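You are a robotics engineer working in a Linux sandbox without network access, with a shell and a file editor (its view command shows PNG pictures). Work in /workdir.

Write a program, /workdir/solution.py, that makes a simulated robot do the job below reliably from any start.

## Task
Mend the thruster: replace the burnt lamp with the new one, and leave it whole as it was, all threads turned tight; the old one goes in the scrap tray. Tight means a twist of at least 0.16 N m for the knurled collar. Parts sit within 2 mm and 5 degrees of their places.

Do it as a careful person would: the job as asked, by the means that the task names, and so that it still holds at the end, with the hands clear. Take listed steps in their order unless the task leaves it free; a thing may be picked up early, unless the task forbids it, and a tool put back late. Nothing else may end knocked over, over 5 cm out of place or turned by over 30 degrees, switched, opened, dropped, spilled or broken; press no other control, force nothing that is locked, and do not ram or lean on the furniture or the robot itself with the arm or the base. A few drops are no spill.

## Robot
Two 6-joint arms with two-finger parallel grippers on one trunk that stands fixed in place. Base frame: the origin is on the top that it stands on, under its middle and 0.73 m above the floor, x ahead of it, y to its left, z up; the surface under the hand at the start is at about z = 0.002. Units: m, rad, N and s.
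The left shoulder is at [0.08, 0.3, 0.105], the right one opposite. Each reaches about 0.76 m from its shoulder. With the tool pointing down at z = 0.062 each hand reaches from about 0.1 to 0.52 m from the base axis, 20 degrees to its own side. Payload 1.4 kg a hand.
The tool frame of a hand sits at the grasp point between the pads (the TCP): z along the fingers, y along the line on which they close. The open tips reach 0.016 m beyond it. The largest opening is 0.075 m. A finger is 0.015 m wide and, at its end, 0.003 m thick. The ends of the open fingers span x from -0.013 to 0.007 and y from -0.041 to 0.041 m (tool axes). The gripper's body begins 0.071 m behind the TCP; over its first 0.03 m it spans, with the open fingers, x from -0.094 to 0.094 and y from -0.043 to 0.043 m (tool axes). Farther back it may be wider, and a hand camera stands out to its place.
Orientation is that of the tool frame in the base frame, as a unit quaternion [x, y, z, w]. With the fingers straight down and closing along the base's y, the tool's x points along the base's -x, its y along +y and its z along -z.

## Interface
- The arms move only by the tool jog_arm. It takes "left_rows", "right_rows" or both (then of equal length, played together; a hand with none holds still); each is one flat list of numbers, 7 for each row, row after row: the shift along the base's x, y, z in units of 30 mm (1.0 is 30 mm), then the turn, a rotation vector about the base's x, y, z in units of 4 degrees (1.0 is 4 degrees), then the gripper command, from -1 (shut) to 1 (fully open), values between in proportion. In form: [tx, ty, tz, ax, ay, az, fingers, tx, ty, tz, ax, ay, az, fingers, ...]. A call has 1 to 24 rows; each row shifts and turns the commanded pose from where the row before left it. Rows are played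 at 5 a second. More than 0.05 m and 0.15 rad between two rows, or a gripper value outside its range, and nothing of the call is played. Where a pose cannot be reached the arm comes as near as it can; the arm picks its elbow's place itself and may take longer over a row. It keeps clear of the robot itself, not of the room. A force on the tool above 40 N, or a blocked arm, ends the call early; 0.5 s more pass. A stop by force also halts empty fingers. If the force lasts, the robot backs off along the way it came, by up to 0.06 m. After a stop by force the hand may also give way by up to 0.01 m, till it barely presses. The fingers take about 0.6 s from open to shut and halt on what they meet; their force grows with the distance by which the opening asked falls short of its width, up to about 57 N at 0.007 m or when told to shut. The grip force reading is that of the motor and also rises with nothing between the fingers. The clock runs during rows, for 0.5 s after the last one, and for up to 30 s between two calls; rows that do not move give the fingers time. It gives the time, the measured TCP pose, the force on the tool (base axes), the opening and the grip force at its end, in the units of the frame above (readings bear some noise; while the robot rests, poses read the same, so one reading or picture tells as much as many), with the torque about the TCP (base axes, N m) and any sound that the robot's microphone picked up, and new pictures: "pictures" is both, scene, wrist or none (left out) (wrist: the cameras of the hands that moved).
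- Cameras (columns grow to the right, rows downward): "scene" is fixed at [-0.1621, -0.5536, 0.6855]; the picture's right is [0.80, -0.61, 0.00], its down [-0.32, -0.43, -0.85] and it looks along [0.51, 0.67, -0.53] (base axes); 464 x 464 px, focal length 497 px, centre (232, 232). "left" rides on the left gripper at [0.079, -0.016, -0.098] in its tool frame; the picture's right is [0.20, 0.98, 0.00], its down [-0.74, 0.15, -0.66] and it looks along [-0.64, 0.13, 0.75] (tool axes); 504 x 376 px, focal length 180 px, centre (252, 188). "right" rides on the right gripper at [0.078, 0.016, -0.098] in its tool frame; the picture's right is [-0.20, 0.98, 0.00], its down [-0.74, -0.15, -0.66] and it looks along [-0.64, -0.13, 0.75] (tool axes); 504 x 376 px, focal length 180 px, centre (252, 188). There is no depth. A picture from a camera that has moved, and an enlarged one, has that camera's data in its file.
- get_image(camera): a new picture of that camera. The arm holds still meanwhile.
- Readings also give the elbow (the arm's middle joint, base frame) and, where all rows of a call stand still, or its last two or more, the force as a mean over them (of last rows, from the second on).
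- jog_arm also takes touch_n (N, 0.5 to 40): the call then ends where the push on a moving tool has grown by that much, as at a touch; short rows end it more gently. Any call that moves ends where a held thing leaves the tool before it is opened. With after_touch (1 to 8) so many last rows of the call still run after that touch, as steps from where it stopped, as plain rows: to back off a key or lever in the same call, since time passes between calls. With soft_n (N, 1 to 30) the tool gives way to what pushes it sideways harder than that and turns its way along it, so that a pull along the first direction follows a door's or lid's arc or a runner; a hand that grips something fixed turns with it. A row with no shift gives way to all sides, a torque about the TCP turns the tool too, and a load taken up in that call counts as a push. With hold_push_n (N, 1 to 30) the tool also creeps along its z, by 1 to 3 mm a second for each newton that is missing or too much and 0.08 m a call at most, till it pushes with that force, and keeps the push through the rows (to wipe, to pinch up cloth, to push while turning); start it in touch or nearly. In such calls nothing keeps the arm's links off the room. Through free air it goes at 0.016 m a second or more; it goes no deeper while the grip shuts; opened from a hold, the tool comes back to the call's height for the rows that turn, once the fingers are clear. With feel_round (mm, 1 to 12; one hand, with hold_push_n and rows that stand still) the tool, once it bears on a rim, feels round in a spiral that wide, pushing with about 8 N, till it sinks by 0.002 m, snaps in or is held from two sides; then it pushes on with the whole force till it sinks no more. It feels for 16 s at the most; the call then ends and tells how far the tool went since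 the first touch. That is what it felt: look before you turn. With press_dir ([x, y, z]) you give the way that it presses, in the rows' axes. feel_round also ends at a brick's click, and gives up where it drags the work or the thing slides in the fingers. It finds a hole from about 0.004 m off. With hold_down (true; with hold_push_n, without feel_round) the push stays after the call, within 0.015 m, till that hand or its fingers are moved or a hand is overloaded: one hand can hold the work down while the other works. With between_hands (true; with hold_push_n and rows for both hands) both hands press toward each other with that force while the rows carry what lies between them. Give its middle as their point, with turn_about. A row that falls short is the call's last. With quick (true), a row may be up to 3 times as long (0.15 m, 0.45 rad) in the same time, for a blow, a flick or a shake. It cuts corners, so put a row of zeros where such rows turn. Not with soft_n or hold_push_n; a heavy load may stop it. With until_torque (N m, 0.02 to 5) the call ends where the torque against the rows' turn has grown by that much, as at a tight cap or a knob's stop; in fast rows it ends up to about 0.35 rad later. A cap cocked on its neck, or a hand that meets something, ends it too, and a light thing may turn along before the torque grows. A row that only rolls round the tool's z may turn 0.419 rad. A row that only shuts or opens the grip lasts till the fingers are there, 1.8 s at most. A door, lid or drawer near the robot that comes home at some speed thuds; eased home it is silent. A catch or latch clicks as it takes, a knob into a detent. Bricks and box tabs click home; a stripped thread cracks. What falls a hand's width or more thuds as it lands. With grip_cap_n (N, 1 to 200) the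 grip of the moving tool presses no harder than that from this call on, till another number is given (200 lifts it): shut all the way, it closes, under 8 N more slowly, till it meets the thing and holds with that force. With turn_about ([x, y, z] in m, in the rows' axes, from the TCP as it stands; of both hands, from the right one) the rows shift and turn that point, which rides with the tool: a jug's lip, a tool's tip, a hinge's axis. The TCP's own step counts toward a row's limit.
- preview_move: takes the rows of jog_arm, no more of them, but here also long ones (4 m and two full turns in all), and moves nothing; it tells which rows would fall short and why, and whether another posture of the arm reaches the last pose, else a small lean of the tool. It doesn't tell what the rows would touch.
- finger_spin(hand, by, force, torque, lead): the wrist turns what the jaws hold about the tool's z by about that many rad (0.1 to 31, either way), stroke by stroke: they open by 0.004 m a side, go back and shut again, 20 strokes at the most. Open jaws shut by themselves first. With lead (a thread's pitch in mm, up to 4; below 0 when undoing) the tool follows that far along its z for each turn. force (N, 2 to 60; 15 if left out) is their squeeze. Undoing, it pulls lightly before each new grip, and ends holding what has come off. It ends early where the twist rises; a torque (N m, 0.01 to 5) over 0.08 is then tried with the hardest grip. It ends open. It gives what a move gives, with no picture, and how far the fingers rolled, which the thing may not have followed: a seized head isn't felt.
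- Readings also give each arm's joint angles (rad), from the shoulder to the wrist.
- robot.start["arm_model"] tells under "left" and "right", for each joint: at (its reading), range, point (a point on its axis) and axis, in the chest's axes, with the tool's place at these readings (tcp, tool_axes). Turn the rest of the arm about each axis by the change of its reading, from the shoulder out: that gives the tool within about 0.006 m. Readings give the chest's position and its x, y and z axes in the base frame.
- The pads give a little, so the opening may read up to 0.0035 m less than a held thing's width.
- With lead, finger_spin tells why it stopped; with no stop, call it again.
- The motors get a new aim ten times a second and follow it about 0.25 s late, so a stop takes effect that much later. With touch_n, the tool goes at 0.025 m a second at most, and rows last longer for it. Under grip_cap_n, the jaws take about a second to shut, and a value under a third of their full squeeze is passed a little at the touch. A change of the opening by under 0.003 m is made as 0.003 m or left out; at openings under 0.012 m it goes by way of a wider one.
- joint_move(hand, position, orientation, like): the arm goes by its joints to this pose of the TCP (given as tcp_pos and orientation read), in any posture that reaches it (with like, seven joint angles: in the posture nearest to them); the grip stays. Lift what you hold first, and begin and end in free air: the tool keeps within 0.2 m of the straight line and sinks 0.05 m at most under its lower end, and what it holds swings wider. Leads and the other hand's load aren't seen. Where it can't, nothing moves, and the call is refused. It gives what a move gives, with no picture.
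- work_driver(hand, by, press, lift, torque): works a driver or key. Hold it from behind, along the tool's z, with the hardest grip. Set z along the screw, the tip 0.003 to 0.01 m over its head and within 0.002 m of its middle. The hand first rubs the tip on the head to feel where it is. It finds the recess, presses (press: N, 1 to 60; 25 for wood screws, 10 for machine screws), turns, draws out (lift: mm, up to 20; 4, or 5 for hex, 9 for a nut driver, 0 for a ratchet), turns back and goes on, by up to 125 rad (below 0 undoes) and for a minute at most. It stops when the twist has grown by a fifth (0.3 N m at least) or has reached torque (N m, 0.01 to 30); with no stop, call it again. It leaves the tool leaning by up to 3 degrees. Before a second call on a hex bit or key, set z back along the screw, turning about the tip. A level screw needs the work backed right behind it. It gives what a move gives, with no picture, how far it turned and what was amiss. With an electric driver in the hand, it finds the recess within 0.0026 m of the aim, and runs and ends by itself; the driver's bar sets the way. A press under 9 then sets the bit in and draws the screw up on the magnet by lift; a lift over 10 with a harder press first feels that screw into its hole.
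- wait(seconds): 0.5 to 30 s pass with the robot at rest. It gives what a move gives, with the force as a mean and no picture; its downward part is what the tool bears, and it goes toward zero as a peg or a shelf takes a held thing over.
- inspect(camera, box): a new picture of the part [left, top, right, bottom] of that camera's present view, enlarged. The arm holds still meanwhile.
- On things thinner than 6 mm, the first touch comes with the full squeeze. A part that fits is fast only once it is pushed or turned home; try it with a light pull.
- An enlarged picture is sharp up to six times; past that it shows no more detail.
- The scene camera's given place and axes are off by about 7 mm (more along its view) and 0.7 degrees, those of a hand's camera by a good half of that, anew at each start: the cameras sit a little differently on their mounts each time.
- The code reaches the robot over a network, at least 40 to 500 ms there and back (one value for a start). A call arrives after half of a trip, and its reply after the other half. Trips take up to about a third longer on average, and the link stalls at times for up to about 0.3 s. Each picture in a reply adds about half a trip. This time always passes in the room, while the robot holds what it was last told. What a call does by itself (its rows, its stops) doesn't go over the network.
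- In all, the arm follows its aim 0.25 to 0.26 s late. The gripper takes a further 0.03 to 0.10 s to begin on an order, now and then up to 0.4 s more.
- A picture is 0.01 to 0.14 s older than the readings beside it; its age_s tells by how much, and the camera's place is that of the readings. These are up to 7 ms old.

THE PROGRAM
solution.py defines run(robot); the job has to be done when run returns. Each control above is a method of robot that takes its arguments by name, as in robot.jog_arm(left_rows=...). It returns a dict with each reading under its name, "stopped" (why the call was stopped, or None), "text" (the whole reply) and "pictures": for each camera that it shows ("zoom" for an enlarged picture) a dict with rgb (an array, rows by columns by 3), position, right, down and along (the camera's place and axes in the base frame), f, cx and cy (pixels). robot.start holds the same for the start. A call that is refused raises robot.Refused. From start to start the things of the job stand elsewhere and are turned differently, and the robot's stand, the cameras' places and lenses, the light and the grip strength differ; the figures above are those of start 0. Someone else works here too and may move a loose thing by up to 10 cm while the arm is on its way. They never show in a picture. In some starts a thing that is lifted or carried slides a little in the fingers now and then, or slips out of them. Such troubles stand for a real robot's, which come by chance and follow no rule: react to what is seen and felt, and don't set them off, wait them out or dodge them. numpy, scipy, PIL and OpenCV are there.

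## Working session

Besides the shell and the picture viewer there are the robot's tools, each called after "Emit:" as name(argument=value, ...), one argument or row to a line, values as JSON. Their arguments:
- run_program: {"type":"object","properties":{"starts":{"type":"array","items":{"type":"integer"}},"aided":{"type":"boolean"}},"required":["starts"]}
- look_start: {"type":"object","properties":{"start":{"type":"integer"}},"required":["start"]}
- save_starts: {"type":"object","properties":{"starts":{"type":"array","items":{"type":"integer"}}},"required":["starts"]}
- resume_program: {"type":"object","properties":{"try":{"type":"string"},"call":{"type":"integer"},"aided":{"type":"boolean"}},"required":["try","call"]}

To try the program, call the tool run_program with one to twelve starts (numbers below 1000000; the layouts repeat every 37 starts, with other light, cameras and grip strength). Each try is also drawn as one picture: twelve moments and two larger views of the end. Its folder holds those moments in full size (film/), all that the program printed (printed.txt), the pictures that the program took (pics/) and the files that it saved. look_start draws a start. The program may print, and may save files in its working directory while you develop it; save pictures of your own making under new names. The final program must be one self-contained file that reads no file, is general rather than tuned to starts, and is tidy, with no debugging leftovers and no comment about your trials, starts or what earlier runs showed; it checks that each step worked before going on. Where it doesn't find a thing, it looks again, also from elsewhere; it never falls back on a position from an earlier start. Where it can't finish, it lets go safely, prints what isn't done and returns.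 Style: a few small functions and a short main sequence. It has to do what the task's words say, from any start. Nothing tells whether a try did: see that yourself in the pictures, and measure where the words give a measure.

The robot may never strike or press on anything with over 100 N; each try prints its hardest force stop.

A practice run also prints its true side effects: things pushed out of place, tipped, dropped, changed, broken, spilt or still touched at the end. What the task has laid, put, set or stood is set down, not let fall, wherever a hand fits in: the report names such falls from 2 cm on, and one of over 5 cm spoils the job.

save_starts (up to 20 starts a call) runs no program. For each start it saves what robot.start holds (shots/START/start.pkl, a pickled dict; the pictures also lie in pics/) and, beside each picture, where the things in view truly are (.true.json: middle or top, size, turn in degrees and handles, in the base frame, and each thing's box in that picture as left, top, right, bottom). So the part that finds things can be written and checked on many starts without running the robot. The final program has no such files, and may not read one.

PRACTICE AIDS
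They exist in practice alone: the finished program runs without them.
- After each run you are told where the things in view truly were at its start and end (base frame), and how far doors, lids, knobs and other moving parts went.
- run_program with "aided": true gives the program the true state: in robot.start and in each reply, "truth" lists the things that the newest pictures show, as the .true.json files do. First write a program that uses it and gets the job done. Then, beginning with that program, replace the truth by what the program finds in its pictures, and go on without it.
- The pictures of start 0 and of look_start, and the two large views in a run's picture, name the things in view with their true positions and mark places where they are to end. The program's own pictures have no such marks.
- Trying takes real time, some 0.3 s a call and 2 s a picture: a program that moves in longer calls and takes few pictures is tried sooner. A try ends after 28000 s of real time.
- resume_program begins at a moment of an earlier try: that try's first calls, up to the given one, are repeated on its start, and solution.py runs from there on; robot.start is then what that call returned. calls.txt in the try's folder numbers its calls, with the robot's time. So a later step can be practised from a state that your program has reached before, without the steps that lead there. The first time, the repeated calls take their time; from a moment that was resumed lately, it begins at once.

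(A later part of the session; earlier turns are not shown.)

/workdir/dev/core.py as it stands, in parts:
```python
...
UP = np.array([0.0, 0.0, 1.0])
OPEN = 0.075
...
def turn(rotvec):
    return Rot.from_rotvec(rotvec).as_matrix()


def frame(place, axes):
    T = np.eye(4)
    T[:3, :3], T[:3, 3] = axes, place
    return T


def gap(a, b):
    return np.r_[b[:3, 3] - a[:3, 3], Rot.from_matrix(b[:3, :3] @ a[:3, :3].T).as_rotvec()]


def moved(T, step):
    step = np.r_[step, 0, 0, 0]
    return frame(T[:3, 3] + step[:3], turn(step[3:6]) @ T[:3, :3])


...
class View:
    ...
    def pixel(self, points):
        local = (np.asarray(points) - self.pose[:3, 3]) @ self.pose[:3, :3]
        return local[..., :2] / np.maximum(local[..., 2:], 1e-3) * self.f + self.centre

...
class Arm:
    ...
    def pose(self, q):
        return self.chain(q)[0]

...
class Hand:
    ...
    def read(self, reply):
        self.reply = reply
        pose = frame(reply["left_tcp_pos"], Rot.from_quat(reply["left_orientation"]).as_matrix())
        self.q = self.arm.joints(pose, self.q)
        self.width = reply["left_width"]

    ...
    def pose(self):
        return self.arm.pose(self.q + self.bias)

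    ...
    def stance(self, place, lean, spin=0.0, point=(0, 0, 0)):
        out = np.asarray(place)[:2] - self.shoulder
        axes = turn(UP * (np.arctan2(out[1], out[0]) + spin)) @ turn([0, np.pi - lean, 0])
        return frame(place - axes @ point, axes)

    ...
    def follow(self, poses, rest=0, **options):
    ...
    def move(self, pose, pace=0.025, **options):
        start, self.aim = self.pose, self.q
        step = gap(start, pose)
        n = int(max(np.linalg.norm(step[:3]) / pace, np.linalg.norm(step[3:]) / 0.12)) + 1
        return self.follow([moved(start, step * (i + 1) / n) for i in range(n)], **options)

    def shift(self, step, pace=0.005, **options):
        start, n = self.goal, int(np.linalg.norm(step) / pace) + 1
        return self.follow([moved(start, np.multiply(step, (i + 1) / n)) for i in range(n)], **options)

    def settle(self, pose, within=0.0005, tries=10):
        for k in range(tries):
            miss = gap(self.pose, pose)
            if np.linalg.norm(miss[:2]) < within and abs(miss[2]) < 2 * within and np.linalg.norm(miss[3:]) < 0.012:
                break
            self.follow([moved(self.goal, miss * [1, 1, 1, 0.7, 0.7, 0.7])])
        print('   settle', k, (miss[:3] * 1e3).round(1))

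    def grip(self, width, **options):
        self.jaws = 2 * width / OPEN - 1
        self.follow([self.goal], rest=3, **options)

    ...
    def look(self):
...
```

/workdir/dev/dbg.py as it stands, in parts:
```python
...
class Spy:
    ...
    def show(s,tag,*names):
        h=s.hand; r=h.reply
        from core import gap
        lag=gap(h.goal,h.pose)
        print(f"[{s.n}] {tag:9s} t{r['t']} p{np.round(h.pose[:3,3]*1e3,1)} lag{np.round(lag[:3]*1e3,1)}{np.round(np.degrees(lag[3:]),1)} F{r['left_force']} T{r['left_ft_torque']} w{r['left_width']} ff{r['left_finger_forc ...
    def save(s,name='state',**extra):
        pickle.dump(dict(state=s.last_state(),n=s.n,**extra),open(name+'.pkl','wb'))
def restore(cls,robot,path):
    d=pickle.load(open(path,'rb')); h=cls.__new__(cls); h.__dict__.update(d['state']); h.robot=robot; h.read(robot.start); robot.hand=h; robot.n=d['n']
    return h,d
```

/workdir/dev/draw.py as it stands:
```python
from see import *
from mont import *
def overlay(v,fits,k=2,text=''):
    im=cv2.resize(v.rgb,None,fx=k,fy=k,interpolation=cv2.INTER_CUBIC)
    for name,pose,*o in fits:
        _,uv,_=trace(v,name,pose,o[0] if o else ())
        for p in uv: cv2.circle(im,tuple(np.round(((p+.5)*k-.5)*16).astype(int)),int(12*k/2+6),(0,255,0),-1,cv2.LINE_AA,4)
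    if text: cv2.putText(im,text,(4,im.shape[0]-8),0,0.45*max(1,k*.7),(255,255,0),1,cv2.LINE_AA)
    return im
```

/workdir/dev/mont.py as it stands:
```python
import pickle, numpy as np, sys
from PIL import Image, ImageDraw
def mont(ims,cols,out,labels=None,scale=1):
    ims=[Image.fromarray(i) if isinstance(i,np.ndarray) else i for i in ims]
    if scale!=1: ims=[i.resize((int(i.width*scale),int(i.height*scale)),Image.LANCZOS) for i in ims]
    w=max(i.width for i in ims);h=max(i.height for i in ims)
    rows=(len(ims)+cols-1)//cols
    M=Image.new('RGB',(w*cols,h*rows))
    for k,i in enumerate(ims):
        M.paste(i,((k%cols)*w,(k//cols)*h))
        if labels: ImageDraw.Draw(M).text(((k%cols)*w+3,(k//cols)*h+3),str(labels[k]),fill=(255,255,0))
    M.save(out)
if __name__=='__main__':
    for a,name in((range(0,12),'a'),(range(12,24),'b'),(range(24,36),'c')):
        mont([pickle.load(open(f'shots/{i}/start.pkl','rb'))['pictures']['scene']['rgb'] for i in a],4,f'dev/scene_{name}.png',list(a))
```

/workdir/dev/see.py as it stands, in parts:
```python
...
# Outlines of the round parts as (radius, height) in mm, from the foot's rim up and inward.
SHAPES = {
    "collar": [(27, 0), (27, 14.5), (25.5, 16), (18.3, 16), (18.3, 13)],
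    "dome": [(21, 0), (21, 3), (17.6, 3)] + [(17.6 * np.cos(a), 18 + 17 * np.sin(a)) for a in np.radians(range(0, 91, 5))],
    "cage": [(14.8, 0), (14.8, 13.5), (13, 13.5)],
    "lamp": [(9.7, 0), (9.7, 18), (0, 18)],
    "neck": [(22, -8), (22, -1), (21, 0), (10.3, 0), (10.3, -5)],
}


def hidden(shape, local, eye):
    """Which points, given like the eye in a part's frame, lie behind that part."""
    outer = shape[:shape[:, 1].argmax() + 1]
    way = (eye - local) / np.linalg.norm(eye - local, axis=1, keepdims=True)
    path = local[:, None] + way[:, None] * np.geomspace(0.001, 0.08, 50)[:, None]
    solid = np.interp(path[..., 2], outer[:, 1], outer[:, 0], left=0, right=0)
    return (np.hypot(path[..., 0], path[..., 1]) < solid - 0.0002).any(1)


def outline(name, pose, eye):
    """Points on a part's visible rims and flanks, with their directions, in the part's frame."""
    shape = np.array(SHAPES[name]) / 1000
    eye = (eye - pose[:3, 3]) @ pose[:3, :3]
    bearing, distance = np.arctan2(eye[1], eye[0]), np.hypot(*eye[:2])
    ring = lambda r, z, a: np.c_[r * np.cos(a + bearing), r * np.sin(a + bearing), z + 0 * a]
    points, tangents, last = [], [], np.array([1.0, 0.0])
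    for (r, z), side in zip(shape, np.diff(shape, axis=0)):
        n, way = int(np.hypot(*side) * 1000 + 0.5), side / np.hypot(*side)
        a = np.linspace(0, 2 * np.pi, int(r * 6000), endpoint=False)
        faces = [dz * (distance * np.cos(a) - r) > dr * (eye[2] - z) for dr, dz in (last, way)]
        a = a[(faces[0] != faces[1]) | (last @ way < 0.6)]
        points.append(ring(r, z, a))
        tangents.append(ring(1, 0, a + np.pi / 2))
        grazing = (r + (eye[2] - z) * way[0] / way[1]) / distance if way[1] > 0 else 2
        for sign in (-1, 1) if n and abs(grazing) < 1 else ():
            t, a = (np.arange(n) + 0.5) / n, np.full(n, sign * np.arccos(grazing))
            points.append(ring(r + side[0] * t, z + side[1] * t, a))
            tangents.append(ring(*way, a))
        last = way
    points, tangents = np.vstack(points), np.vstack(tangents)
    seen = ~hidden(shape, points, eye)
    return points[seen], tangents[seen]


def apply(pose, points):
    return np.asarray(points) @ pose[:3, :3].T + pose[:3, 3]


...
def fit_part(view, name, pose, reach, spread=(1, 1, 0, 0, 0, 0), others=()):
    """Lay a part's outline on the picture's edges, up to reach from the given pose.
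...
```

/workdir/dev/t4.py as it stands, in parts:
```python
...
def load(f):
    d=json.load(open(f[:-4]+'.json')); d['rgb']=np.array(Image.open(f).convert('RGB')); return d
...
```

```bash
cd /workdir; cat > dev/t7.py <<'EOF'
import sys,pickle,time; sys.path.insert(0,'/workdir/dev')
import see
from draw import *
np.set_printoptions(precision=2,suppress=True)
log=pickle.load(open('runs/013_start0/log.pkl','rb'))
ims=[]
Z=dict(collar=.002,dome=.002,cage=.002,lamp=.002,neck=.114,burnt=.006)
for name,p,sure,z,v,truth in log:
    if name not in Z: ims.append(z.rgb); continue
    n='lamp' if name=='burnt' else name
    T,s=fit_part(z,n,frame(np.r_[p[:2],Z[name]],np.eye(3)),0.012,[.01,.01,0,0,0,0])
    T2,s2=fit_part(z,n,T,0.002,[.01,.01,.01,0.1,.1,0])
    print(name,sure,np.round(getattr(v,'quality',0),2),T[:3,3]*1e3,round(s,2),gap(T,T2)*([1e3]*3+[57.3]*3),round(s2,2))
    ims.append(overlay(z,[(n,T)],1))
mont(ims,6,'dev/m.png',scale=.66)
EOF
python3 dev/t7.py
```

```text
burnt True [  0.95 467.  ] [301.31 278.9    6.  ] 0.55 [-2.29 -0.19  2.18 -0.05  1.57  0.  ] 0.7
dome True [  0.98 303.  ] [401.49 336.84   2.  ] 0.42 [-0.65 -0.28  1.62 -0.64 -1.22  0.  ] 0.55
dome True [  0.97 359.  ] [402.02 337.23   2.  ] 0.36 [-1.03 -0.58  6.17  2.6  -6.38  0.  ] 0.51
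dome True [  0.97 285.  ] [401.57 336.81   2.  ] 0.45 [-0.63 -0.32  1.29 -0.89 -0.94  0.  ] 0.56
dome True [  0.99 214.  ] [401.38 336.74   2.  ] 0.42 [-0.32 -0.68  1.55 -1.25 -0.34  0.  ] 0.56
dome True [  0.98 364.  ] [402.06 336.12   2.  ] 0.36 [-1.1   1.29  4.05 -1.56 -3.69  0.  ] 0.53
cage True [  0.97 413.  ] [421.17 280.25   2.  ] 0.37 [-1.58  0.02  2.67 -0.02  0.35  0.  ] 0.96
cage True [  0.98 442.  ] [421.08 280.36   2.  ] 0.44 [-1.01 -0.08  3.26 -0.14  0.22  0.  ] 0.96
cage True [  0.97 376.  ] [421.71 280.8    2.  ] 0.34 [-2.26 -0.46  2.27 -0.03  0.34  0.  ] 0.83
cage True [  0.97 283.  ] [421.26 280.22   2.  ] 0.34 [-0.97 -0.85  2.81 -0.13  0.17  0.  ] 0.95
cage True [  0.96 393.  ] [421.26 280.75   2.  ] 0.34 [-0.85  0.88  2.94  0.26  0.19  0.  ] 0.97
collar True [  0.99 441.  ] [453.6  221.04   2.  ] 0.39 [-0.43  0.15  0.76  0.27  0.03  0.  ] 0.43
collar True [  0.99 453.  ] [453.79 220.74   2.  ] 0.48 [-0.47  0.15  0.66 -0.05  1.14  0.  ] 0.51
collar True [  0.98 391.  ] [453.6  221.06   2.  ] 0.36 [-0.2   0.19  0.4   0.51 -0.1   0.  ] 0.46
collar True [  0.98 324.  ] [453.68 220.7    2.  ] 0.44 [-0.18 -0.52  0.65 -0.73 -0.09  0.  ] 0.48
collar True [  0.94 357.  ] [453.85 221.29   2.  ] 0.34 [-0.12  0.32  0.27  0.92  0.33  0.  ] 0.47
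neck True [  0.98 515.  ] [352.95  78.47 114.  ] 0.75 [-0.29  0.11  0.57  0.35  0.21  0.  ] 0.78
neck True [  0.99 489.  ] [352.93  78.39 114.  ] 0.66 [-0.18  0.09 -0.07 -0.47 -0.93  0.  ] 0.72
neck True [  0.98 437.  ] [352.96  78.24 114.  ] 0.58 [-0.2   0.16 -0.16 -0.86 -0.72  0.  ] 0.7
neck True [  0.98 505.  ] [352.52  78.25 114.  ] 0.57 [ 0.14  0.08 -0.34  0.14 -0.98  0.  ] 0.65
neck True [  0.99 396.  ] [352.9   78.55 114.  ] 0.46 [ 0.03  0.04 -0.17 -1.38 -0.1   0.  ] 0.71
neck True [  0.97 273.  ] [353.12  78.11 114.  ] 0.62 [ 0.58 -0.23 -0.23  0.01  0.58  0.  ] 0.74
lamp True [  0.98 188.  ] [340.35 -21.41   2.  ] 0.39 [-1.97  1.81  3.31  1.15  0.83  0.  ] 0.65
lamp True [  0.97 173.  ] [340.38 -21.63   2.  ] 0.4 [-2.03  2.07  3.04  1.28  0.3   0.  ] 0.65
lamp True [  0.97 162.  ] [340.03 -21.17   2.  ] 0.48 [-1.59  1.58  3.05 -0.37 -1.09  0.  ] 0.69
lamp True [  0.99 208.  ] [339.65 -21.07   2.  ] 0.38 [-0.98  1.1   2.61  1.53  0.89  0.  ] 0.6
lamp True [  0.98 172.  ] [339.94 -21.23   2.  ] 0.46 [-2.13  2.1   3.2   1.35  0.58  0.  ] 0.62
lamp True [  0.98 206.  ] [339.8  -20.95   2.  ] 0.41 [-2.62  1.23  4.1   0.93 -1.14  0.  ] 0.61
```

View /workdir/dev/m.png

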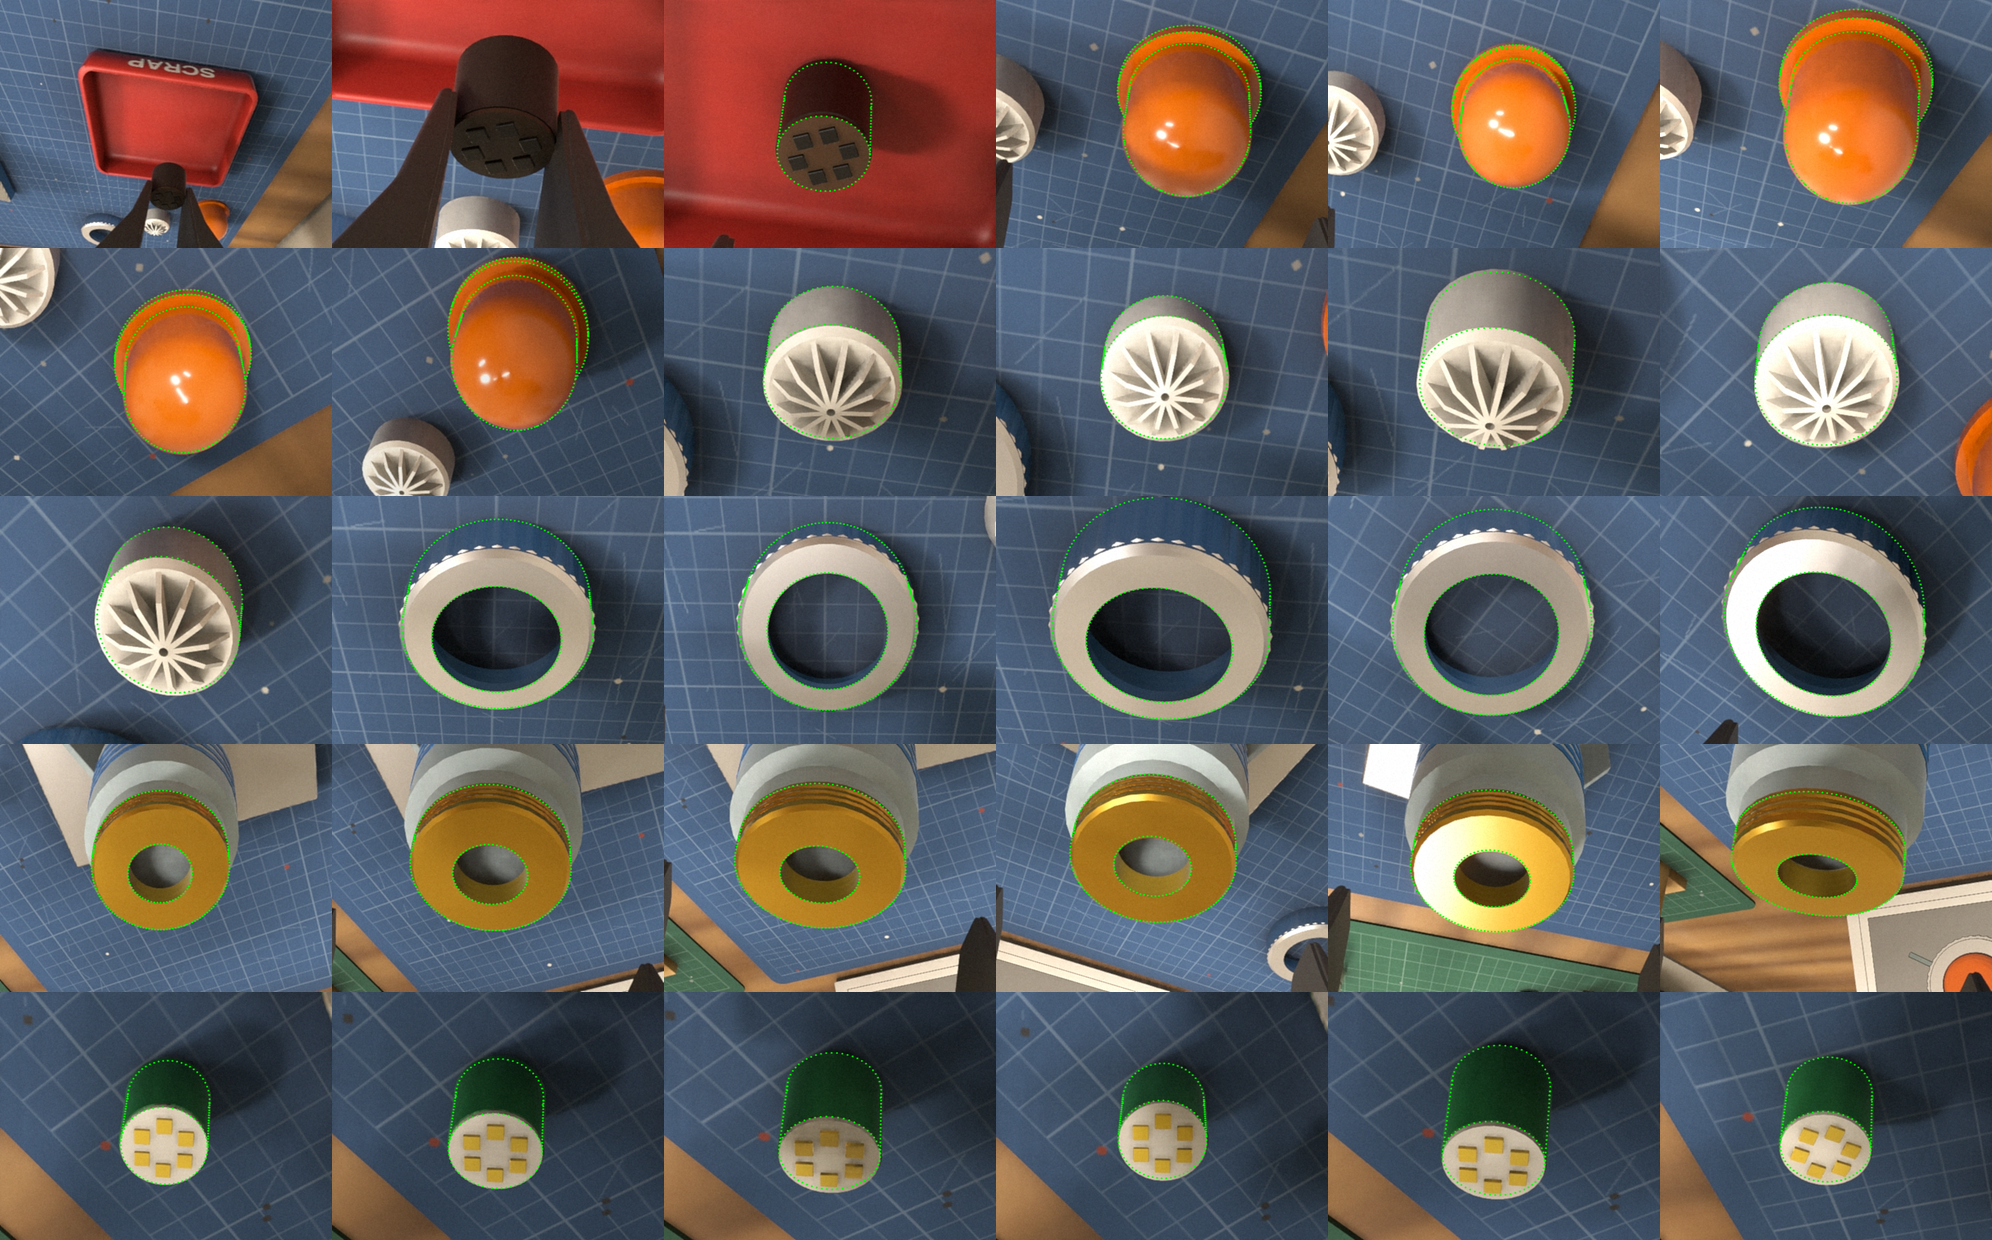

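```bash
cd /workdir; cat > dev/t8.py <<'EOF'
import sys,pickle,time; sys.path.insert(0,'/workdir/dev')
from draw import *
log=pickle.load(open('runs/013_start0/log.pkl','rb'))
c=lambda i,x,y:log[i][3].rgb[y:y+260,x:x+260]
mont([c(26,130,50),c(28,130,50),c(1,130,30),c(20,120,30),c(23,120,50),c(15,60,0)],3,'dev/m.png',scale=2.5)
EOF
python3 dev/t8.py
```

```text
(no output)
```

View /workdir/dev/m.png

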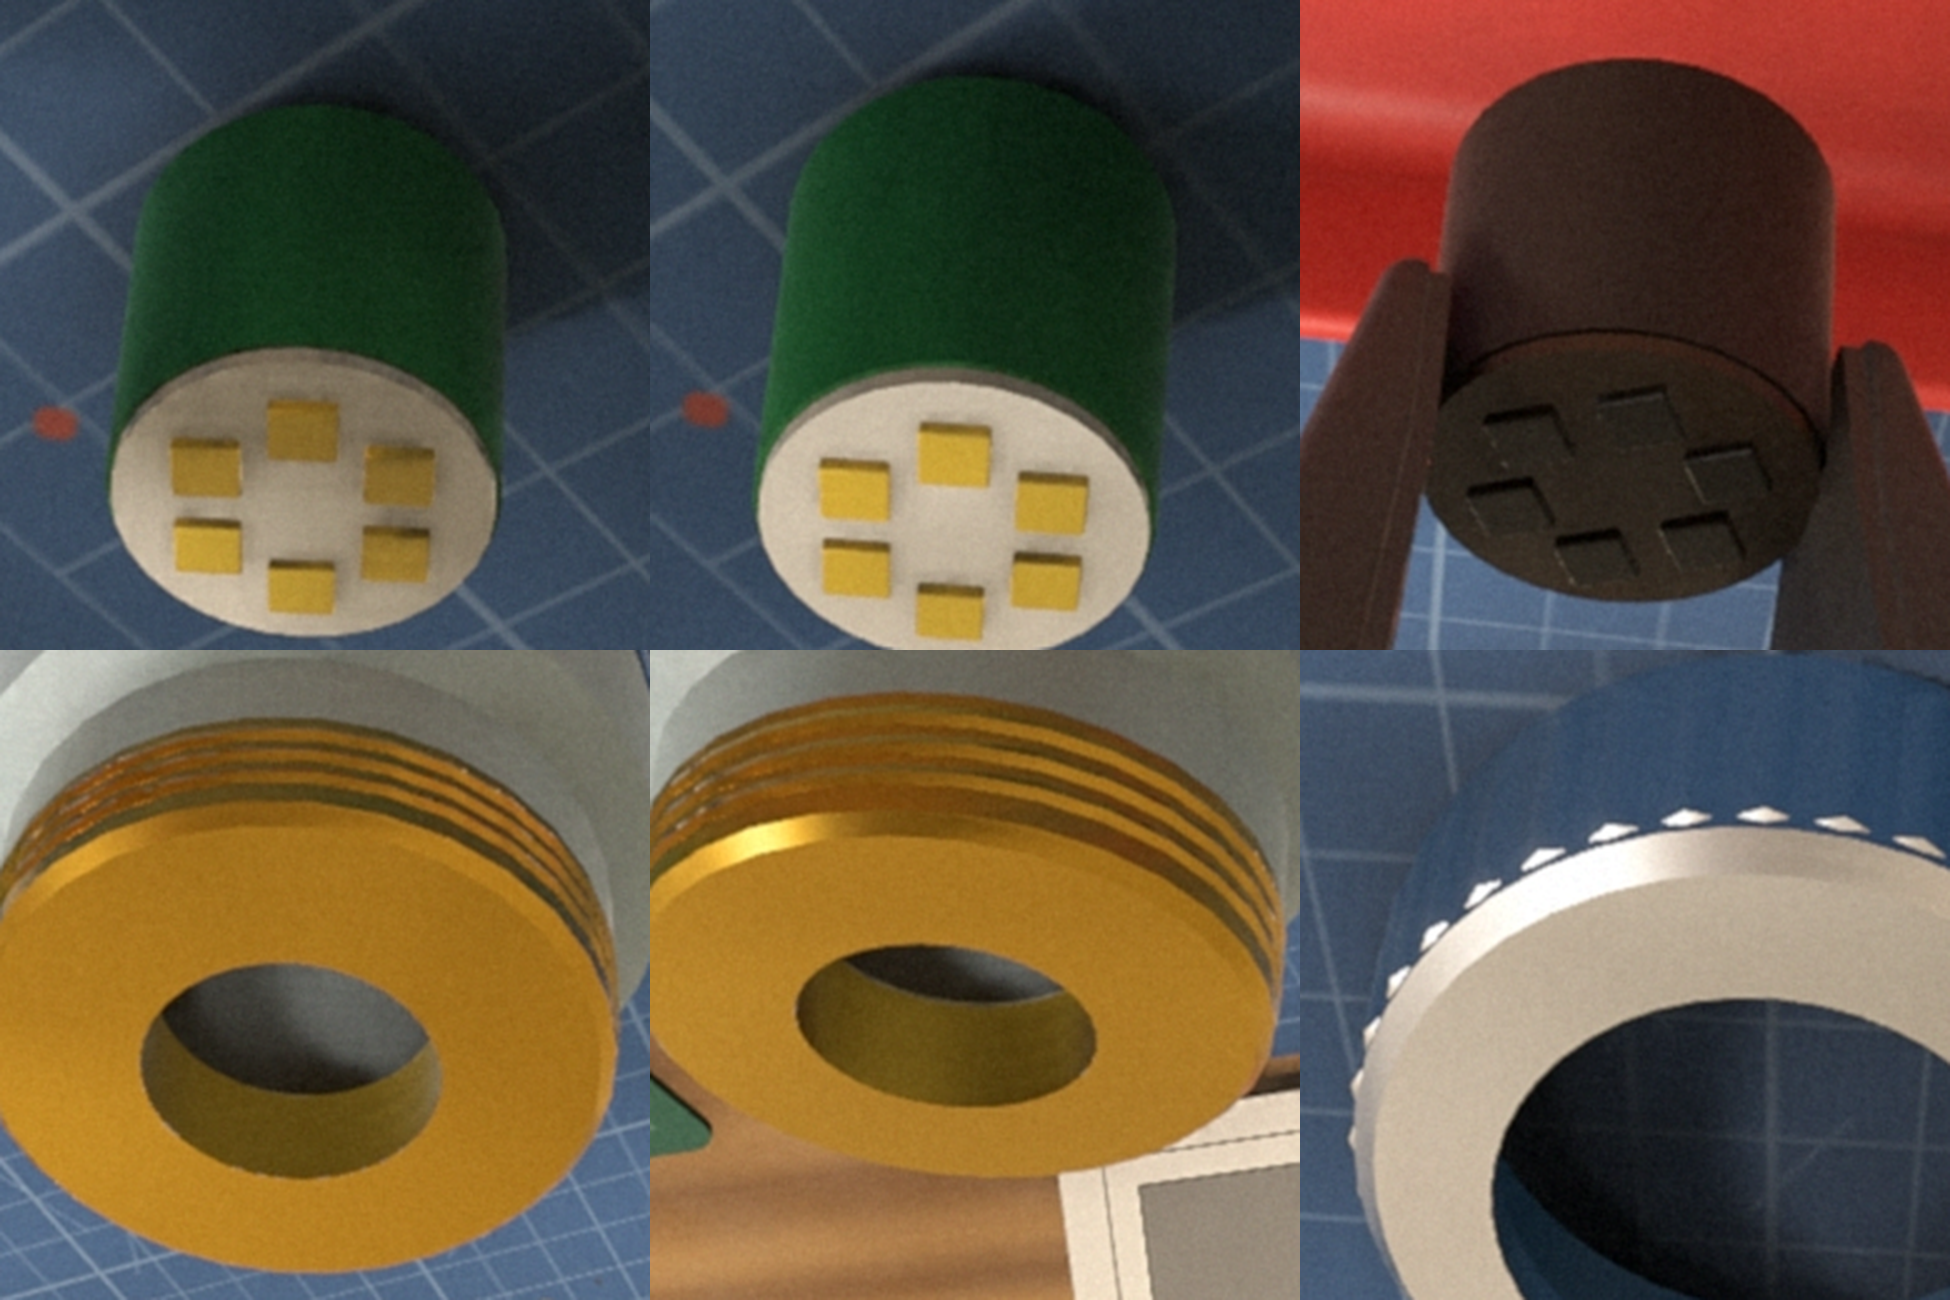

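```bash
cd /workdir; sed -i 's/last @ way < 0.6/last @ way < 0.98/' dev/see.py; cat > dev/t9.py <<'EOF'
import sys,pickle,time; sys.path.insert(0,'/workdir/dev')
import see
from draw import *
from scipy.spatial import cKDTree
np.set_printoptions(precision=2,suppress=True)
log=pickle.load(open('runs/013_start0/log.pkl','rb'))
Z=dict(collar=.002,dome=.002,cage=.002,lamp=.002,neck=.114)
M=dict(
 lamp=(lambda p:[(p[0],0),(p[0],p[1]),(p[2],p[3]),(0,p[3])],[9.9,17.7,9.5,18.7]),
 cage=(lambda p:[(p[0],0),(p[0],p[1]),(13,p[1])],[15,14]),
 collar=(lambda p:[(p[0],0),(p[0],p[1]),(p[2],p[3]),(p[4],p[3]),(p[4],13)],[27,14.5,25.5,16,18.2]),
 neck=(lambda p:[(p[0],p[4]),(p[0],p[1]),(p[2],0),(p[3],0),(p[3],-5)],[22,-1,21,10.25,-8]),
 dome=(lambda p:[(p[0],0),(p[0],p[1]),(p[2],p[1])]+[(p[2]*np.cos(a),p[3]+p[4]*np.sin(a)) for a in np.radians(range(0,91,5))],[21,3,17.7,17.5,17.7]),
)
for name,(make,p) in M.items():
    p=np.array(p,float); L=[l for l in log if l[0]==name]
    see.SHAPES[name]=make(p)
    Ts=[fit_part(l[3],name,frame(np.r_[l[1][:2],Z[name]],np.eye(3)),0.012,[.01,.01,0,0,0,0])[0] for l in L]
    for it in range(5):
        data=[]; sc=[]
        for i,l in enumerate(L):
            Ts[i],s=fit_part(l[3],name,Ts[i],0.001,[.01,.01,0,0,0,0]); data.append(l[3].dbg); sc.append(s)
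        def res(x):
            see.SHAPES[name]=make(x[:len(p)]); out=[(x[:len(p)]-p)*3]
            for i,(l,(pts,goal,n,w)) in enumerate(zip(L,data)):
                P,Tn=outline(name,Ts[i],l[3].pose[:3,3]); j=cKDTree(P).query(pts)[1]
                q=P[j]+Tn[j]*((pts-P[j])*Tn[j]).sum(1)[:,None]
                T=moved(Ts[i],np.r_[x[len(p)+2*i:len(p)+2*i+2]*1e-3,0])
                out.append(w*((l[3].pixel(apply(T,q))-goal)*n).sum(1))
            return np.concatenate(out)
        x=np.r_[p,np.zeros(2*len(L))]
        for k in range(4):
            r=res(x); J=np.array([np.clip((res(x+.02*e)-r)/.02,-12,12) for e in np.eye(len(x))]).T; w=1/(1+(r/.6)**2)
            x=x-np.linalg.lstsq(J*np.sqrt(w)[:,None],r*np.sqrt(w),rcond=None)[0]
        p=x[:len(p)]; see.SHAPES[name]=make(p)
    print(name,p,np.round(sc,2))
    for l,T in zip(L,Ts):
        T2,s2=fit_part(l[3],name,T,0.002,[.01,.01,.01,0.1,.1,0]); print('   ',T[:3,3]*1e3,gap(T,T2)*([1e3]*3+[57.3]*3),round(s2,2))
EOF
time python3 dev/t9.py
```

```text
lamp [10.01 18.17  9.75 18.7 ] [0.61 0.63 0.64 0.63 0.61 0.62]
    [340.01 -21.18   2.  ] [-0.15  0.1   0.37 -0.17 -0.1   0.  ] 0.65
    [340.03 -21.19   2.  ] [ 0.06 -0.04 -0.01 -0.03 -0.19  0.  ] 0.64
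    [340.28 -21.28   2.  ] [ 0.15 -0.06 -0.15  0.24 -0.24  0.  ] 0.65
    [339.81 -21.12   2.  ] [ 0.06  0.05 -0.05  0.36 -0.08  0.  ] 0.69
    [340.2  -21.36   2.  ] [-0.13  0.05  0.16 -0.08  0.1   0.  ] 0.6
    [340.04 -20.99   2.  ] [-0.28  0.1   0.35  0.04  0.07  0.  ] 0.67
cage [15.05 13.95] [0.96 0.97 0.88 0.93 0.98]
    [421.41 280.45   2.  ] [-0.01 -0.   -0.01 -0.    0.1   0.  ] 0.97
    [421.3 280.5   2. ] [ 0.    0.    0.01 -0.   -0.05  0.  ] 0.97
    [421.47 280.48   2.  ] [-0.02 -0.01 -0.   -0.07  0.08  0.  ] 0.87
    [421.28 280.46   2.  ] [-0.    0.03  0.    0.13  0.04  0.  ] 0.93
    [421.31 280.47   2.  ] [-0.02  0.03  0.06  0.06  0.01  0.  ] 0.98
collar [27.5  13.86 26.03 15.49 18.26] [0.72 0.66 0.75 0.72 0.74]
    [453.96 220.92   2.  ] [ 0.04 -0.02  0.02 -0.09  0.01  0.  ] 0.74
    [454.09 220.82   2.  ] [ 0.01  0.01  0.12  0.08 -0.06  0.  ] 0.69
    [454.03 220.87   2.  ] [ 0.   -0.01  0.06 -0.02  0.07  0.  ] 0.78
    [453.84 220.87   2.  ] [-0.01 -0.05  0.1  -0.24  0.03  0.  ] 0.72
    [453.91 220.9    2.  ] [ 0.    0.03  0.08  0.11 -0.02  0.  ] 0.74
neck [21.96 -1.09 20.97 10.22 -8.14] [0.59 0.66 0.72 0.6  0.75 0.71]
    [353.17  78.41 114.  ] [-0.78  0.34  1.39  0.1   0.89  0.  ] 0.62
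    [353.07  78.28 114.  ] [-0.3   0.16  0.42  0.18  0.39  0.  ] 0.64
    [353.11  78.16 114.  ] [-0.02  0.    0.   -0.1   0.27  0.  ] 0.72
    [352.88  78.4  114.  ] [-0.38 -0.14  0.46 -0.44  0.66  0.  ] 0.65
    [352.96  78.23 114.  ] [-0.04  0.17  0.19  0.03 -0.1   0.  ] 0.75
    [353.26  78.08 114.  ] [-0.24  0.14  0.16  0.09  0.24  0.  ] 0.73
dome [21.08  2.99 18.07 18.34 16.81] [0.83 0.76 0.87 0.78 0.77]
    [401.6  336.86   2.  ] [-0.06 -0.03  0.16  0.01 -0.14  0.  ] 0.83
    [401.53 336.85   2.  ] [ 0.08  0.02  0.5   0.5  -1.23  0.  ] 0.77
    [401.67 336.83   2.  ] [-0.09 -0.05  0.08 -0.19  0.1   0.  ] 0.87
    [401.41 336.84   2.  ] [-0.03 -0.1   0.05 -0.4   0.05  0.  ] 0.78
    [401.47 336.66   2.  ] [ 0.1  -0.05 -0.17 -0.13 -0.41  0.  ] 0.82
real	0m37.549s
user	0m47.124s
sys	0m0.598s
```

```bash
cd /workdir; python3 - <<'EOF'
import sys,glob; sys.path.insert(0,'dev')
from mont import *
f=sorted(glob.glob('runs/013_start0/film/*.png'))
print(Image.open(f[0]).size)
mont([Image.open(x) for x in (f[1],f[4],f[7],f[8],f[10],f[11])],3,'dev/m.png',scale=660/Image.open(f[0]).size[0])
d=pickle.load(open('shots/0/start.pkl','rb')); print(d['arm_model']['left'])
EOF
```

```text
(640, 400)
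{'at': [0.00646, 0.44995, 0.0, 1.309, 1.40342, 1.56661, 0.00716], 'range': [[-2.58309, 3.01942], [-1.53589, 2.05949], [0.0, 0.0], [0.03491, 3.05433], [-1.53589, 1.53589], [0.03491, 3.10669], [-2.05949, 2.05949]], 'point': [[0.06, 0.3, -0.0409], [0.08, 0.2998, 0.0], [0.08, 0.2998, 0.0], [0.1948, 0.2991, 0.2378], [0.4467, 0.2975, 0.2509], [0.4847, 0.2973, 0.1761], [0.4445, 0.2974, 0.1416]], 'axis': [[0.0, 0.0, -1.0], [0.0064, 1.0, 0.0], [0.0, 0.0, 0.0], [0.0064, 1.0, 0.0], [0.0064, 1.0, 0.0], [0.9998, -0.0064, -0.0207], [0.0207, 0.004, 0.9998]], 'slides': [False, False, False, False, False, False, False], 'tcp': [0.3977, 0.2968, 0.0115], 'tool_axes': [[-0.9998, -0.0007, 0.0207], [-0.0008, 1.0, -0.004], [-0.0207, -0.004, -0.9998]]}
```

View /workdir/dev/m.png

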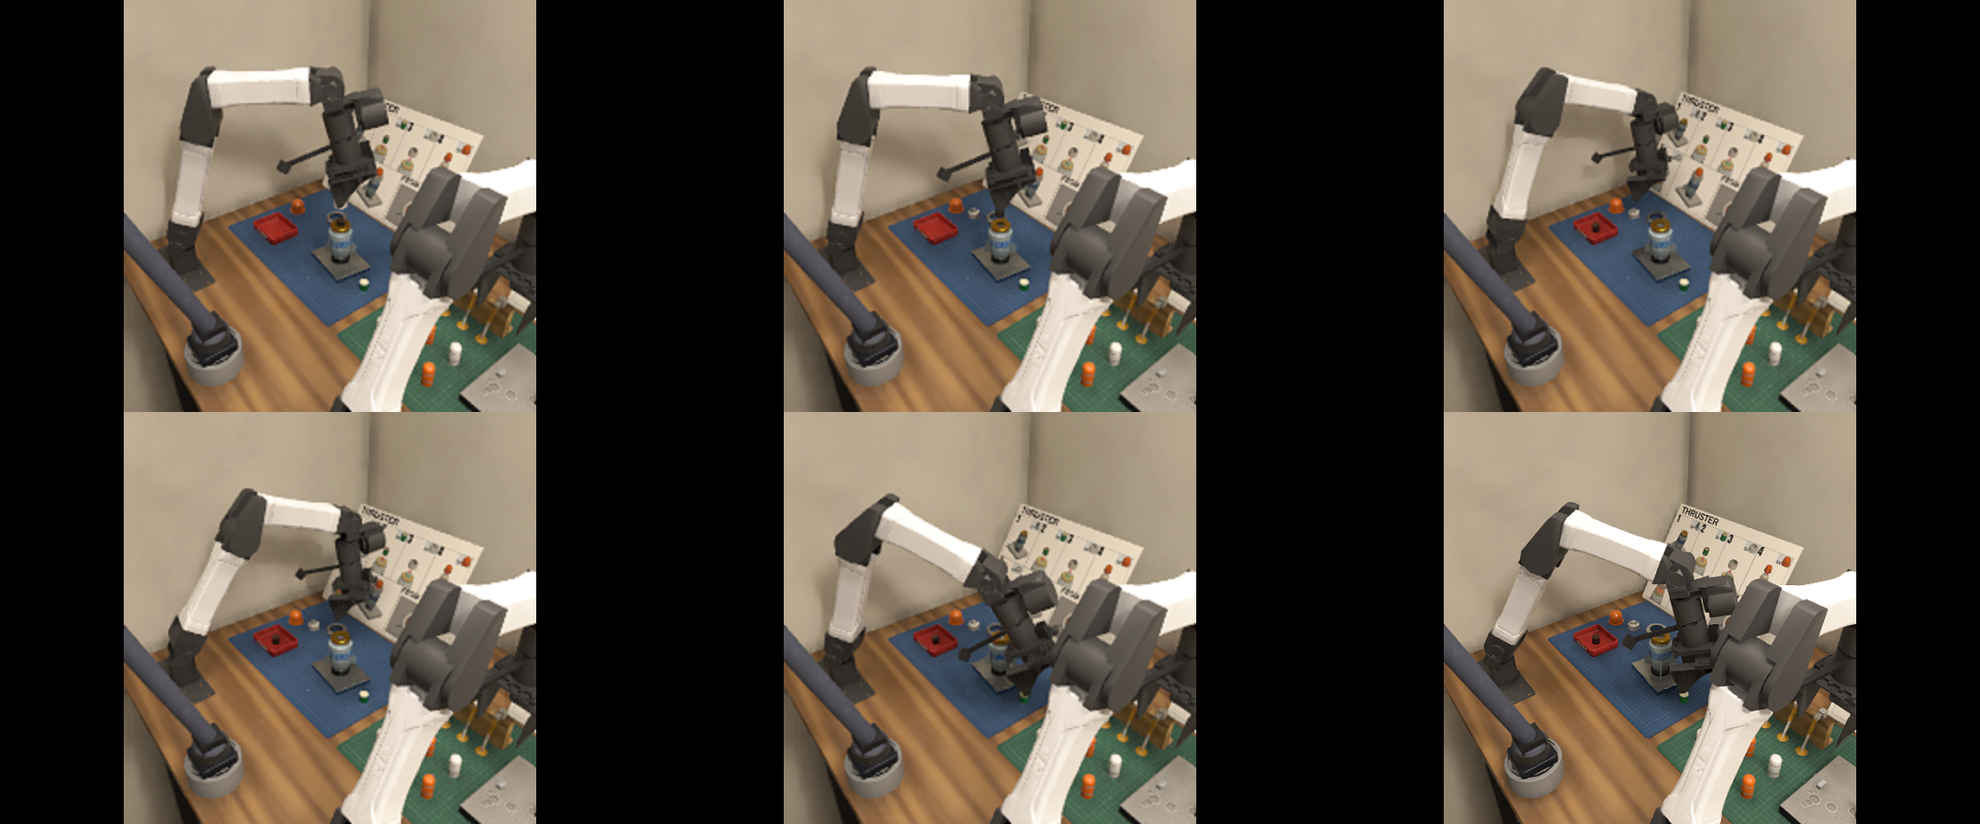

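```bash
cd /workdir; python3 - <<'EOF'
s=open('dev/see.py').read()
a=s.index('SHAPES = {'); b=s.index('def hidden')
s=s[:a]+'''SHAPES = {
    "collar": [(27.5, 0), (27.5, 13.9), (26, 15.5), (18.25, 15.5), (18.25, 13)],
    "dome": [(21.05, 0), (21.05, 3), (18.05, 3)]
    + [(18.05 * np.cos(a), 18.3 + 16.8 * np.sin(a)) for a in np.radians(range(0, 91, 5))],
    "cage": [(15.05, 0), (15.05, 13.95), (13, 13.95)],
    "lamp": [(10, 0), (10, 18.15), (9.75, 18.7), (0, 18.7)],
    "neck": [(22, -8.1), (22, -1.1), (21, 0), (10.25, 0), (10.25, -5)],
}


'''+s[b:]
open('dev/see.py','w').write(s)
EOF
cat > dev/act.py <<'EOF'
from see import *
import pickle
rad=np.radians
PAD=np.array([0,0,0.016]); LEAN=rad(15); NECK_Z=0.114
GRIP=dict(lamp=0.0125,cage=0.0035,dome=0.007,collar=0.003)
SEAT=dict(lamp=-0.009,cage=0,dome=0,collar=-0.0075)
FLAT=(.01,.01,0,0,0,0); FREE=(.01,.01,.01,.1,.1,0)
def tilt(T): return np.degrees(T[:2,2]).round(1)
class Job:
    def __init__(s,h,at): s.h,s.at,s.held,s.log=h,at,None,[]
    def go(s,xy,z,pace=0.025,lean=LEAN,spin=0,**kw):
        T=s.h.stance(np.r_[xy[:2],z],lean,spin,PAD); s.h.move(T,pace,**kw); return T
    def fit(s,v,name,reach=0.004,spread=FLAT):
        if s.held: s.at[s.held]=s.h.pose@s.hold
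        others=[(n,T) for n,T in s.at.items() if n!=name and np.linalg.norm(T[:3,3]-s.at[name][:3,3])<0.08]
        T,sc=fit_part(v,name,s.at[name],reach,spread,others); s.log.append((name,v,s.at[name],T,others,sc,s.h.pose,s.h.width))
        print(f'      fit {name} {T[:3,3]*1e3} tilt{tilt(T)} d{(T[:3,3]-s.at[name][:3,3])*1e3} sc{sc:.2f}')
        s.at[name]=T
        if name==s.held:
            s.hold=np.linalg.inv(s.h.pose)@T; print('        hold',s.hold[:3,3]*1e3,tilt(s.hold))
        return sc
    def zoom(s,name):
        if s.held: s.at[s.held]=s.h.pose@s.hold
        return s.h.zoom(s.at[name][:3,3]+[0,0,0.005],dict(lamp=5.5,cage=5,dome=4.5,collar=4,neck=4.5)[name])
    def pick(s,name):
        h=s.h; r,top=np.max(SHAPES[name],0)/1000; show=h.robot.show
        h.grip(min(OPEN,2*r+0.018))
        p=s.at[name][:3,3]; s.go(p,p[2]+top+0.025); h.look(); s.fit(s.zoom(name),name,0.01)
        p=s.at[name][:3,3]; s.go(p,p[2]+GRIP[name]+0.003,0.012); h.look(); s.fit(s.zoom(name),name)
        p=s.at[name][:3,3]; h.settle(h.stance(p+UP*GRIP[name],LEAN,0,PAD)); show('at',name)
        h.grip(0,grip_cap_n=20); show('grip',name)
        h.look(); v=s.zoom(name); s.fit(v,name); s.held=name; s.hold=np.linalg.inv(h.pose)@s.at[name]; print('        hold',s.hold[:3,3]*1e3,tilt(s.hold)); s.fit(v,name,spread=FREE)
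        h.shift([0,0,0.03]); show('lift',name); s.fit(s.zoom(name),name,spread=FREE)
    def over(s,z):
        """tool pose that puts the held part upright over the neck with its foot z above it"""
        n=s.at['neck'][:3,3]; T=s.h.stance(n,LEAN); axis=(T@s.hold)[:3,2]
        R=turn(np.cross(axis,UP))@T[:3,:3]
        return frame(n+UP*z-R@s.hold[:3,3],R)
    def lower(s,z,step=0.003):
        h=s.h; T=s.over(z)
        for k in range(30):
            miss=gap(h.pose,T); f=h.reply['left_force'][2]
            print(f'      lower miss{miss[:3]*1e3} F{h.reply["left_force"]}')
            if f>4 or (k and miss[2]>0.002): return miss[2]
            h.follow([moved(h.goal,np.r_[miss[:2]*0.7,-min(step,0.002-miss[2]*0.8)])])
    def align(s,z):
        h=s.h; h.move(s.over(z),0.01); h.look(); v=s.zoom(s.held); s.fit(v,s.held,spread=FREE); s.fit(s.zoom('neck'),'neck'); h.settle(s.over(z),0.0003)
EOF
cat > solution.py <<'EOF'
import sys; sys.path.insert(0,'/workdir/dev')
from act import *
from dbg import *
np.set_printoptions(precision=2)
def run(robot):
    robot=Spy(robot); h,d=restore(Hand,robot,'/workdir/runs/013_start0/state.pkl')
    E=np.eye(3)
    j=Job(h,dict(lamp=frame([.340,-.0212,.002],E),cage=frame([.4213,.2805,.002],E),dome=frame([.4015,.3368,.002],E),collar=frame([.454,.2209,.002],E),neck=frame([.353,.0783,.114],E)))
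    c=j.at['neck'][:3,3]
    j.pick('lamp')
    j.go(j.at['lamp'][:3,3],0.17); j.go(c,0.17)
    j.align(0.02); j.align(0.003); h.look(); v=j.zoom('lamp'); j.fit(v,'lamp',spread=FREE); j.fit(v,'neck'); robot.show('aligned','lamp')
    robot.save('state_a',at=j.at,hold=j.hold)
    j.lower(-0.009,0.002); robot.show('lowered','lamp'); h.look(); v=j.zoom('lamp'); j.fit(v,'lamp',spread=FREE); j.fit(v,'neck')
    robot.save(at=j.at,hold=j.hold); pickle.dump(j.log,open('log.pkl','wb'))
EOF
tail -1 runs/013_start0/calls.txt
```

```text
274 437.5 s jog_arm
```

Emit:
resume_program(
  try="013_start0",
  call=274,
  aided=true,
)

```text
start 0: the program ran to its end; ended at 503 s after 55 calls; force stops 0; side effects: ep body is still touched; ep lamp is still touched; picture: runs/014_start0/film.png
truly, at the start (base frame, m): thruster body middle [0.353, 0.081, 0.058], turned -97.0 degrees; lamp middle [0.339, -0.018, 0.012], turned 142.0 degrees; thruster dome middle [0.353, 0.081, 0.132], turned -97.0 degrees; knurled collar middle [0.353, 0.081, 0.114], turned -97.0 degrees; scrap top [0.3, 0.283, 0.006], turned -90.0 degrees; landing leg middle [0.441, -0.263, 0.044], turned 180.0 degrees; landing leg middle [0.441, -0.219, 0.044], turned -180.0 degrees; white fuel tank middle [0.34, -0.262, 0.024], turned -90.0 degrees; orange fuel tank middle [0.34, -0.202, 0.024], turned -90.0 degrees; scrap tray middle [0.3, 0.283, 0.013], turned -90.0 degrees; landing leg middle [0.441, -0.175, 0.044], turned -180.0 degrees; moon base middle [0.37, -0.412, 0.037], turned -90.0 degrees; orange fuel tank middle [0.27, -0.262, 0.024], turned -90.0 degrees; landing leg middle [0.441, -0.131, 0.044], turned -180.0 degrees; leaflet middle [0.64, 0.198, 0.133], turned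 -89.0 degrees; leaflet middle [0.644, -0.442, 0.133], turned -90.0 degrees
truly, at the end (base frame, m): thruster body middle [0.353, 0.081, 0.058], turned -97.0 degrees; lamp middle [0.353, 0.081, 0.116], turned 154.0 degrees; vane cage middle [0.421, 0.283, 0.013], turned -64.0 degrees; thruster dome middle [0.401, 0.34, 0.02], turned -59.0 degrees; knurled collar middle [0.454, 0.224, 0.01], turned -17.0 degrees; burnt lamp middle [0.3, 0.282, 0.016], turned -66.0 degrees; scrap top [0.3, 0.283, 0.006], turned -90.0 degrees; landing leg middle [0.441, -0.263, 0.044], turned 180.0 degrees; landing leg middle [0.441, -0.219, 0.044], turned -180.0 degrees; white fuel tank middle [0.34, -0.262, 0.024], turned -90.0 degrees; orange fuel tank middle [0.34, -0.202, 0.024], turned -90.0 degrees; landing leg middle [0.441, -0.175, 0.044], turned -180.0 degrees; moon base middle [0.37, -0.412, 0.037], turned -90.0 degrees; orange fuel tank middle [0.27, -0.262, 0.024], turned -90.0 degrees; landing leg middle [0.441, -0.131, 0.044], turned -180.0 degrees; white fuel tank middle [0.28, -0.137, 0.024], turned -90.0 degrees
 27.6] lag[ 0.9  0.5 -2.4][-0.   0.   0.1] F[0.7, 0.2, 0.0] T[0.06, -0.02, 0.0] w0.0189 ff16.6 lamp[0.34, -0.017, 0.012]y142t0 lamp[0.3, 0.282, 0.016]y-66t0
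      fit lamp [340.88 -19.97   2.  ] tilt[0. 0.] d[0.54 1.46 0.  ] sc0.46
        hold [ 2.54  0.56 25.91] [-14.6  -0.1]
      fit lamp [340.82 -19.73   2.18] tilt[-0.6 -0.5] d[-0.06  0.24  0.18] sc0.48
        hold [ 2.71  0.68 25.68] [-14.5  -0.9]
[286] lift      t455.5 p[337.3 -16.1  52.5] lag[ 0.4  1.7 -7.6][ 0.4  0.4 -0. ] F[-0.4, 0.3, -1.0] T[0.01, -0.01, -0.01] w0.0189 ff16.8 lamp[0.339, -0.015, 0.036]y142t1 lamp[0.3, 0.282, 0.016]y-66t0
      fit lamp [340.43 -18.87  26.33] tilt[ 0.7 -0.8] d[ 0.31 -0.47 -0.57] sc0.53
        hold [ 2.3   0.6  26.37] [-15.   -0.2]
      fit lamp [348.3   79.97 137.01] tilt[ 0.2 -0.1] d[-0.05  0.04  0.09] sc0.57
        hold [ 2.34  0.6  26.27] [-14.9  -0.1]
      fit neck [353.08  78.15 114.  ] tilt[0. 0.] d[ 0.08 -0.15  0.  ] sc0.59
   settle 9 [ 0.3  0.1 -0.1]
      fit lamp [353.01  78.94 117.55] tilt[ 0.3 -0. ] d[-0.19  0.07  0.08] sc0.56
        hold [ 2.5   0.55 26.14] [-15.2  -0. ]
      fit neck [353.17  78.24 114.  ] tilt[0. 0.] d[0.09 0.09 0.  ] sc0.61
   settle 9 [ 0.4 -0.1  0. ]
      fit lamp [354.17  79.31 117.6 ] tilt[-0.2 -0. ] d[-0.1   0.04  0.12] sc0.53
        hold [ 2.57  0.51 25.99] [-15.1   0. ]
      fit neck [353.18  78.17 114.  ] tilt[0. 0.] d[ 0.02 -0.07  0.  ] sc0.61
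[319] aligned   t490.2 p[350.2  81.5 143.3] lag[-0.1  1.8 -0.3][ 0.1 -0.   0.1] F[-0.2, 0.2, -0.9] T[-0.02, 0.0, 0.01] w0.0189 ff16.9 lamp[0.353, 0.083, 0.127]y154t1 lamp[0.3, 0.282, 0.016]y-66t0
      lower miss[ -0.87  -1.11 -12.59] F[-0.2, 0.2, -0.9]
      lower miss[ -0.82   0.39 -12.45] F[-1.4, 1.2, -1.0]
      lower miss[ -0.71  -0.03 -11.32] F[-0.1, 0.1, -1.1]
      lower miss[-0.19 -0.06 -9.17] F[2.0, -0.7, 0.1]
      lower miss[-0.48  0.14 -7.78] F[0.5, -0.5, 0.4]
      lower miss[ 0.18  0.08 -3.52] F[1.0, 0.0, -0.4]
      lower miss[ 0.1   0.07 -1.82] F[0.0, 0.2, 0.0]
      lower miss[-0.2  -0.02 -1.33] F[0.6, 0.4, 3.6]
      lower miss[ 0.12  0.26 -1.22] F[0.4, 0.1, 4.4]
[327] lowered   t501.1 p[349.3  80.1 132. ] lag[1.  0.8 4.3][ 0.  -0.1  0. ] F[0.4, 0.1, 4.4] T[-0.03, 0.0, 0.0] w0.0189 ff16.9 lamp[0.353, 0.081, 0.116]y154t1 lamp[0.3, 0.282, 0.016]y-66t0
      fit lamp [356.5   76.47 104.94] tilt[-3.1  1.3] d[ 2.68 -1.41 -1.58] sc0.54
        hold [ 0.11  1.   28.32] [-12.3  -0.7]
      fit neck [353.16  78.11 114.  ] tilt[0. 0.] d[-0.02 -0.06  0.  ] sc0.54
```

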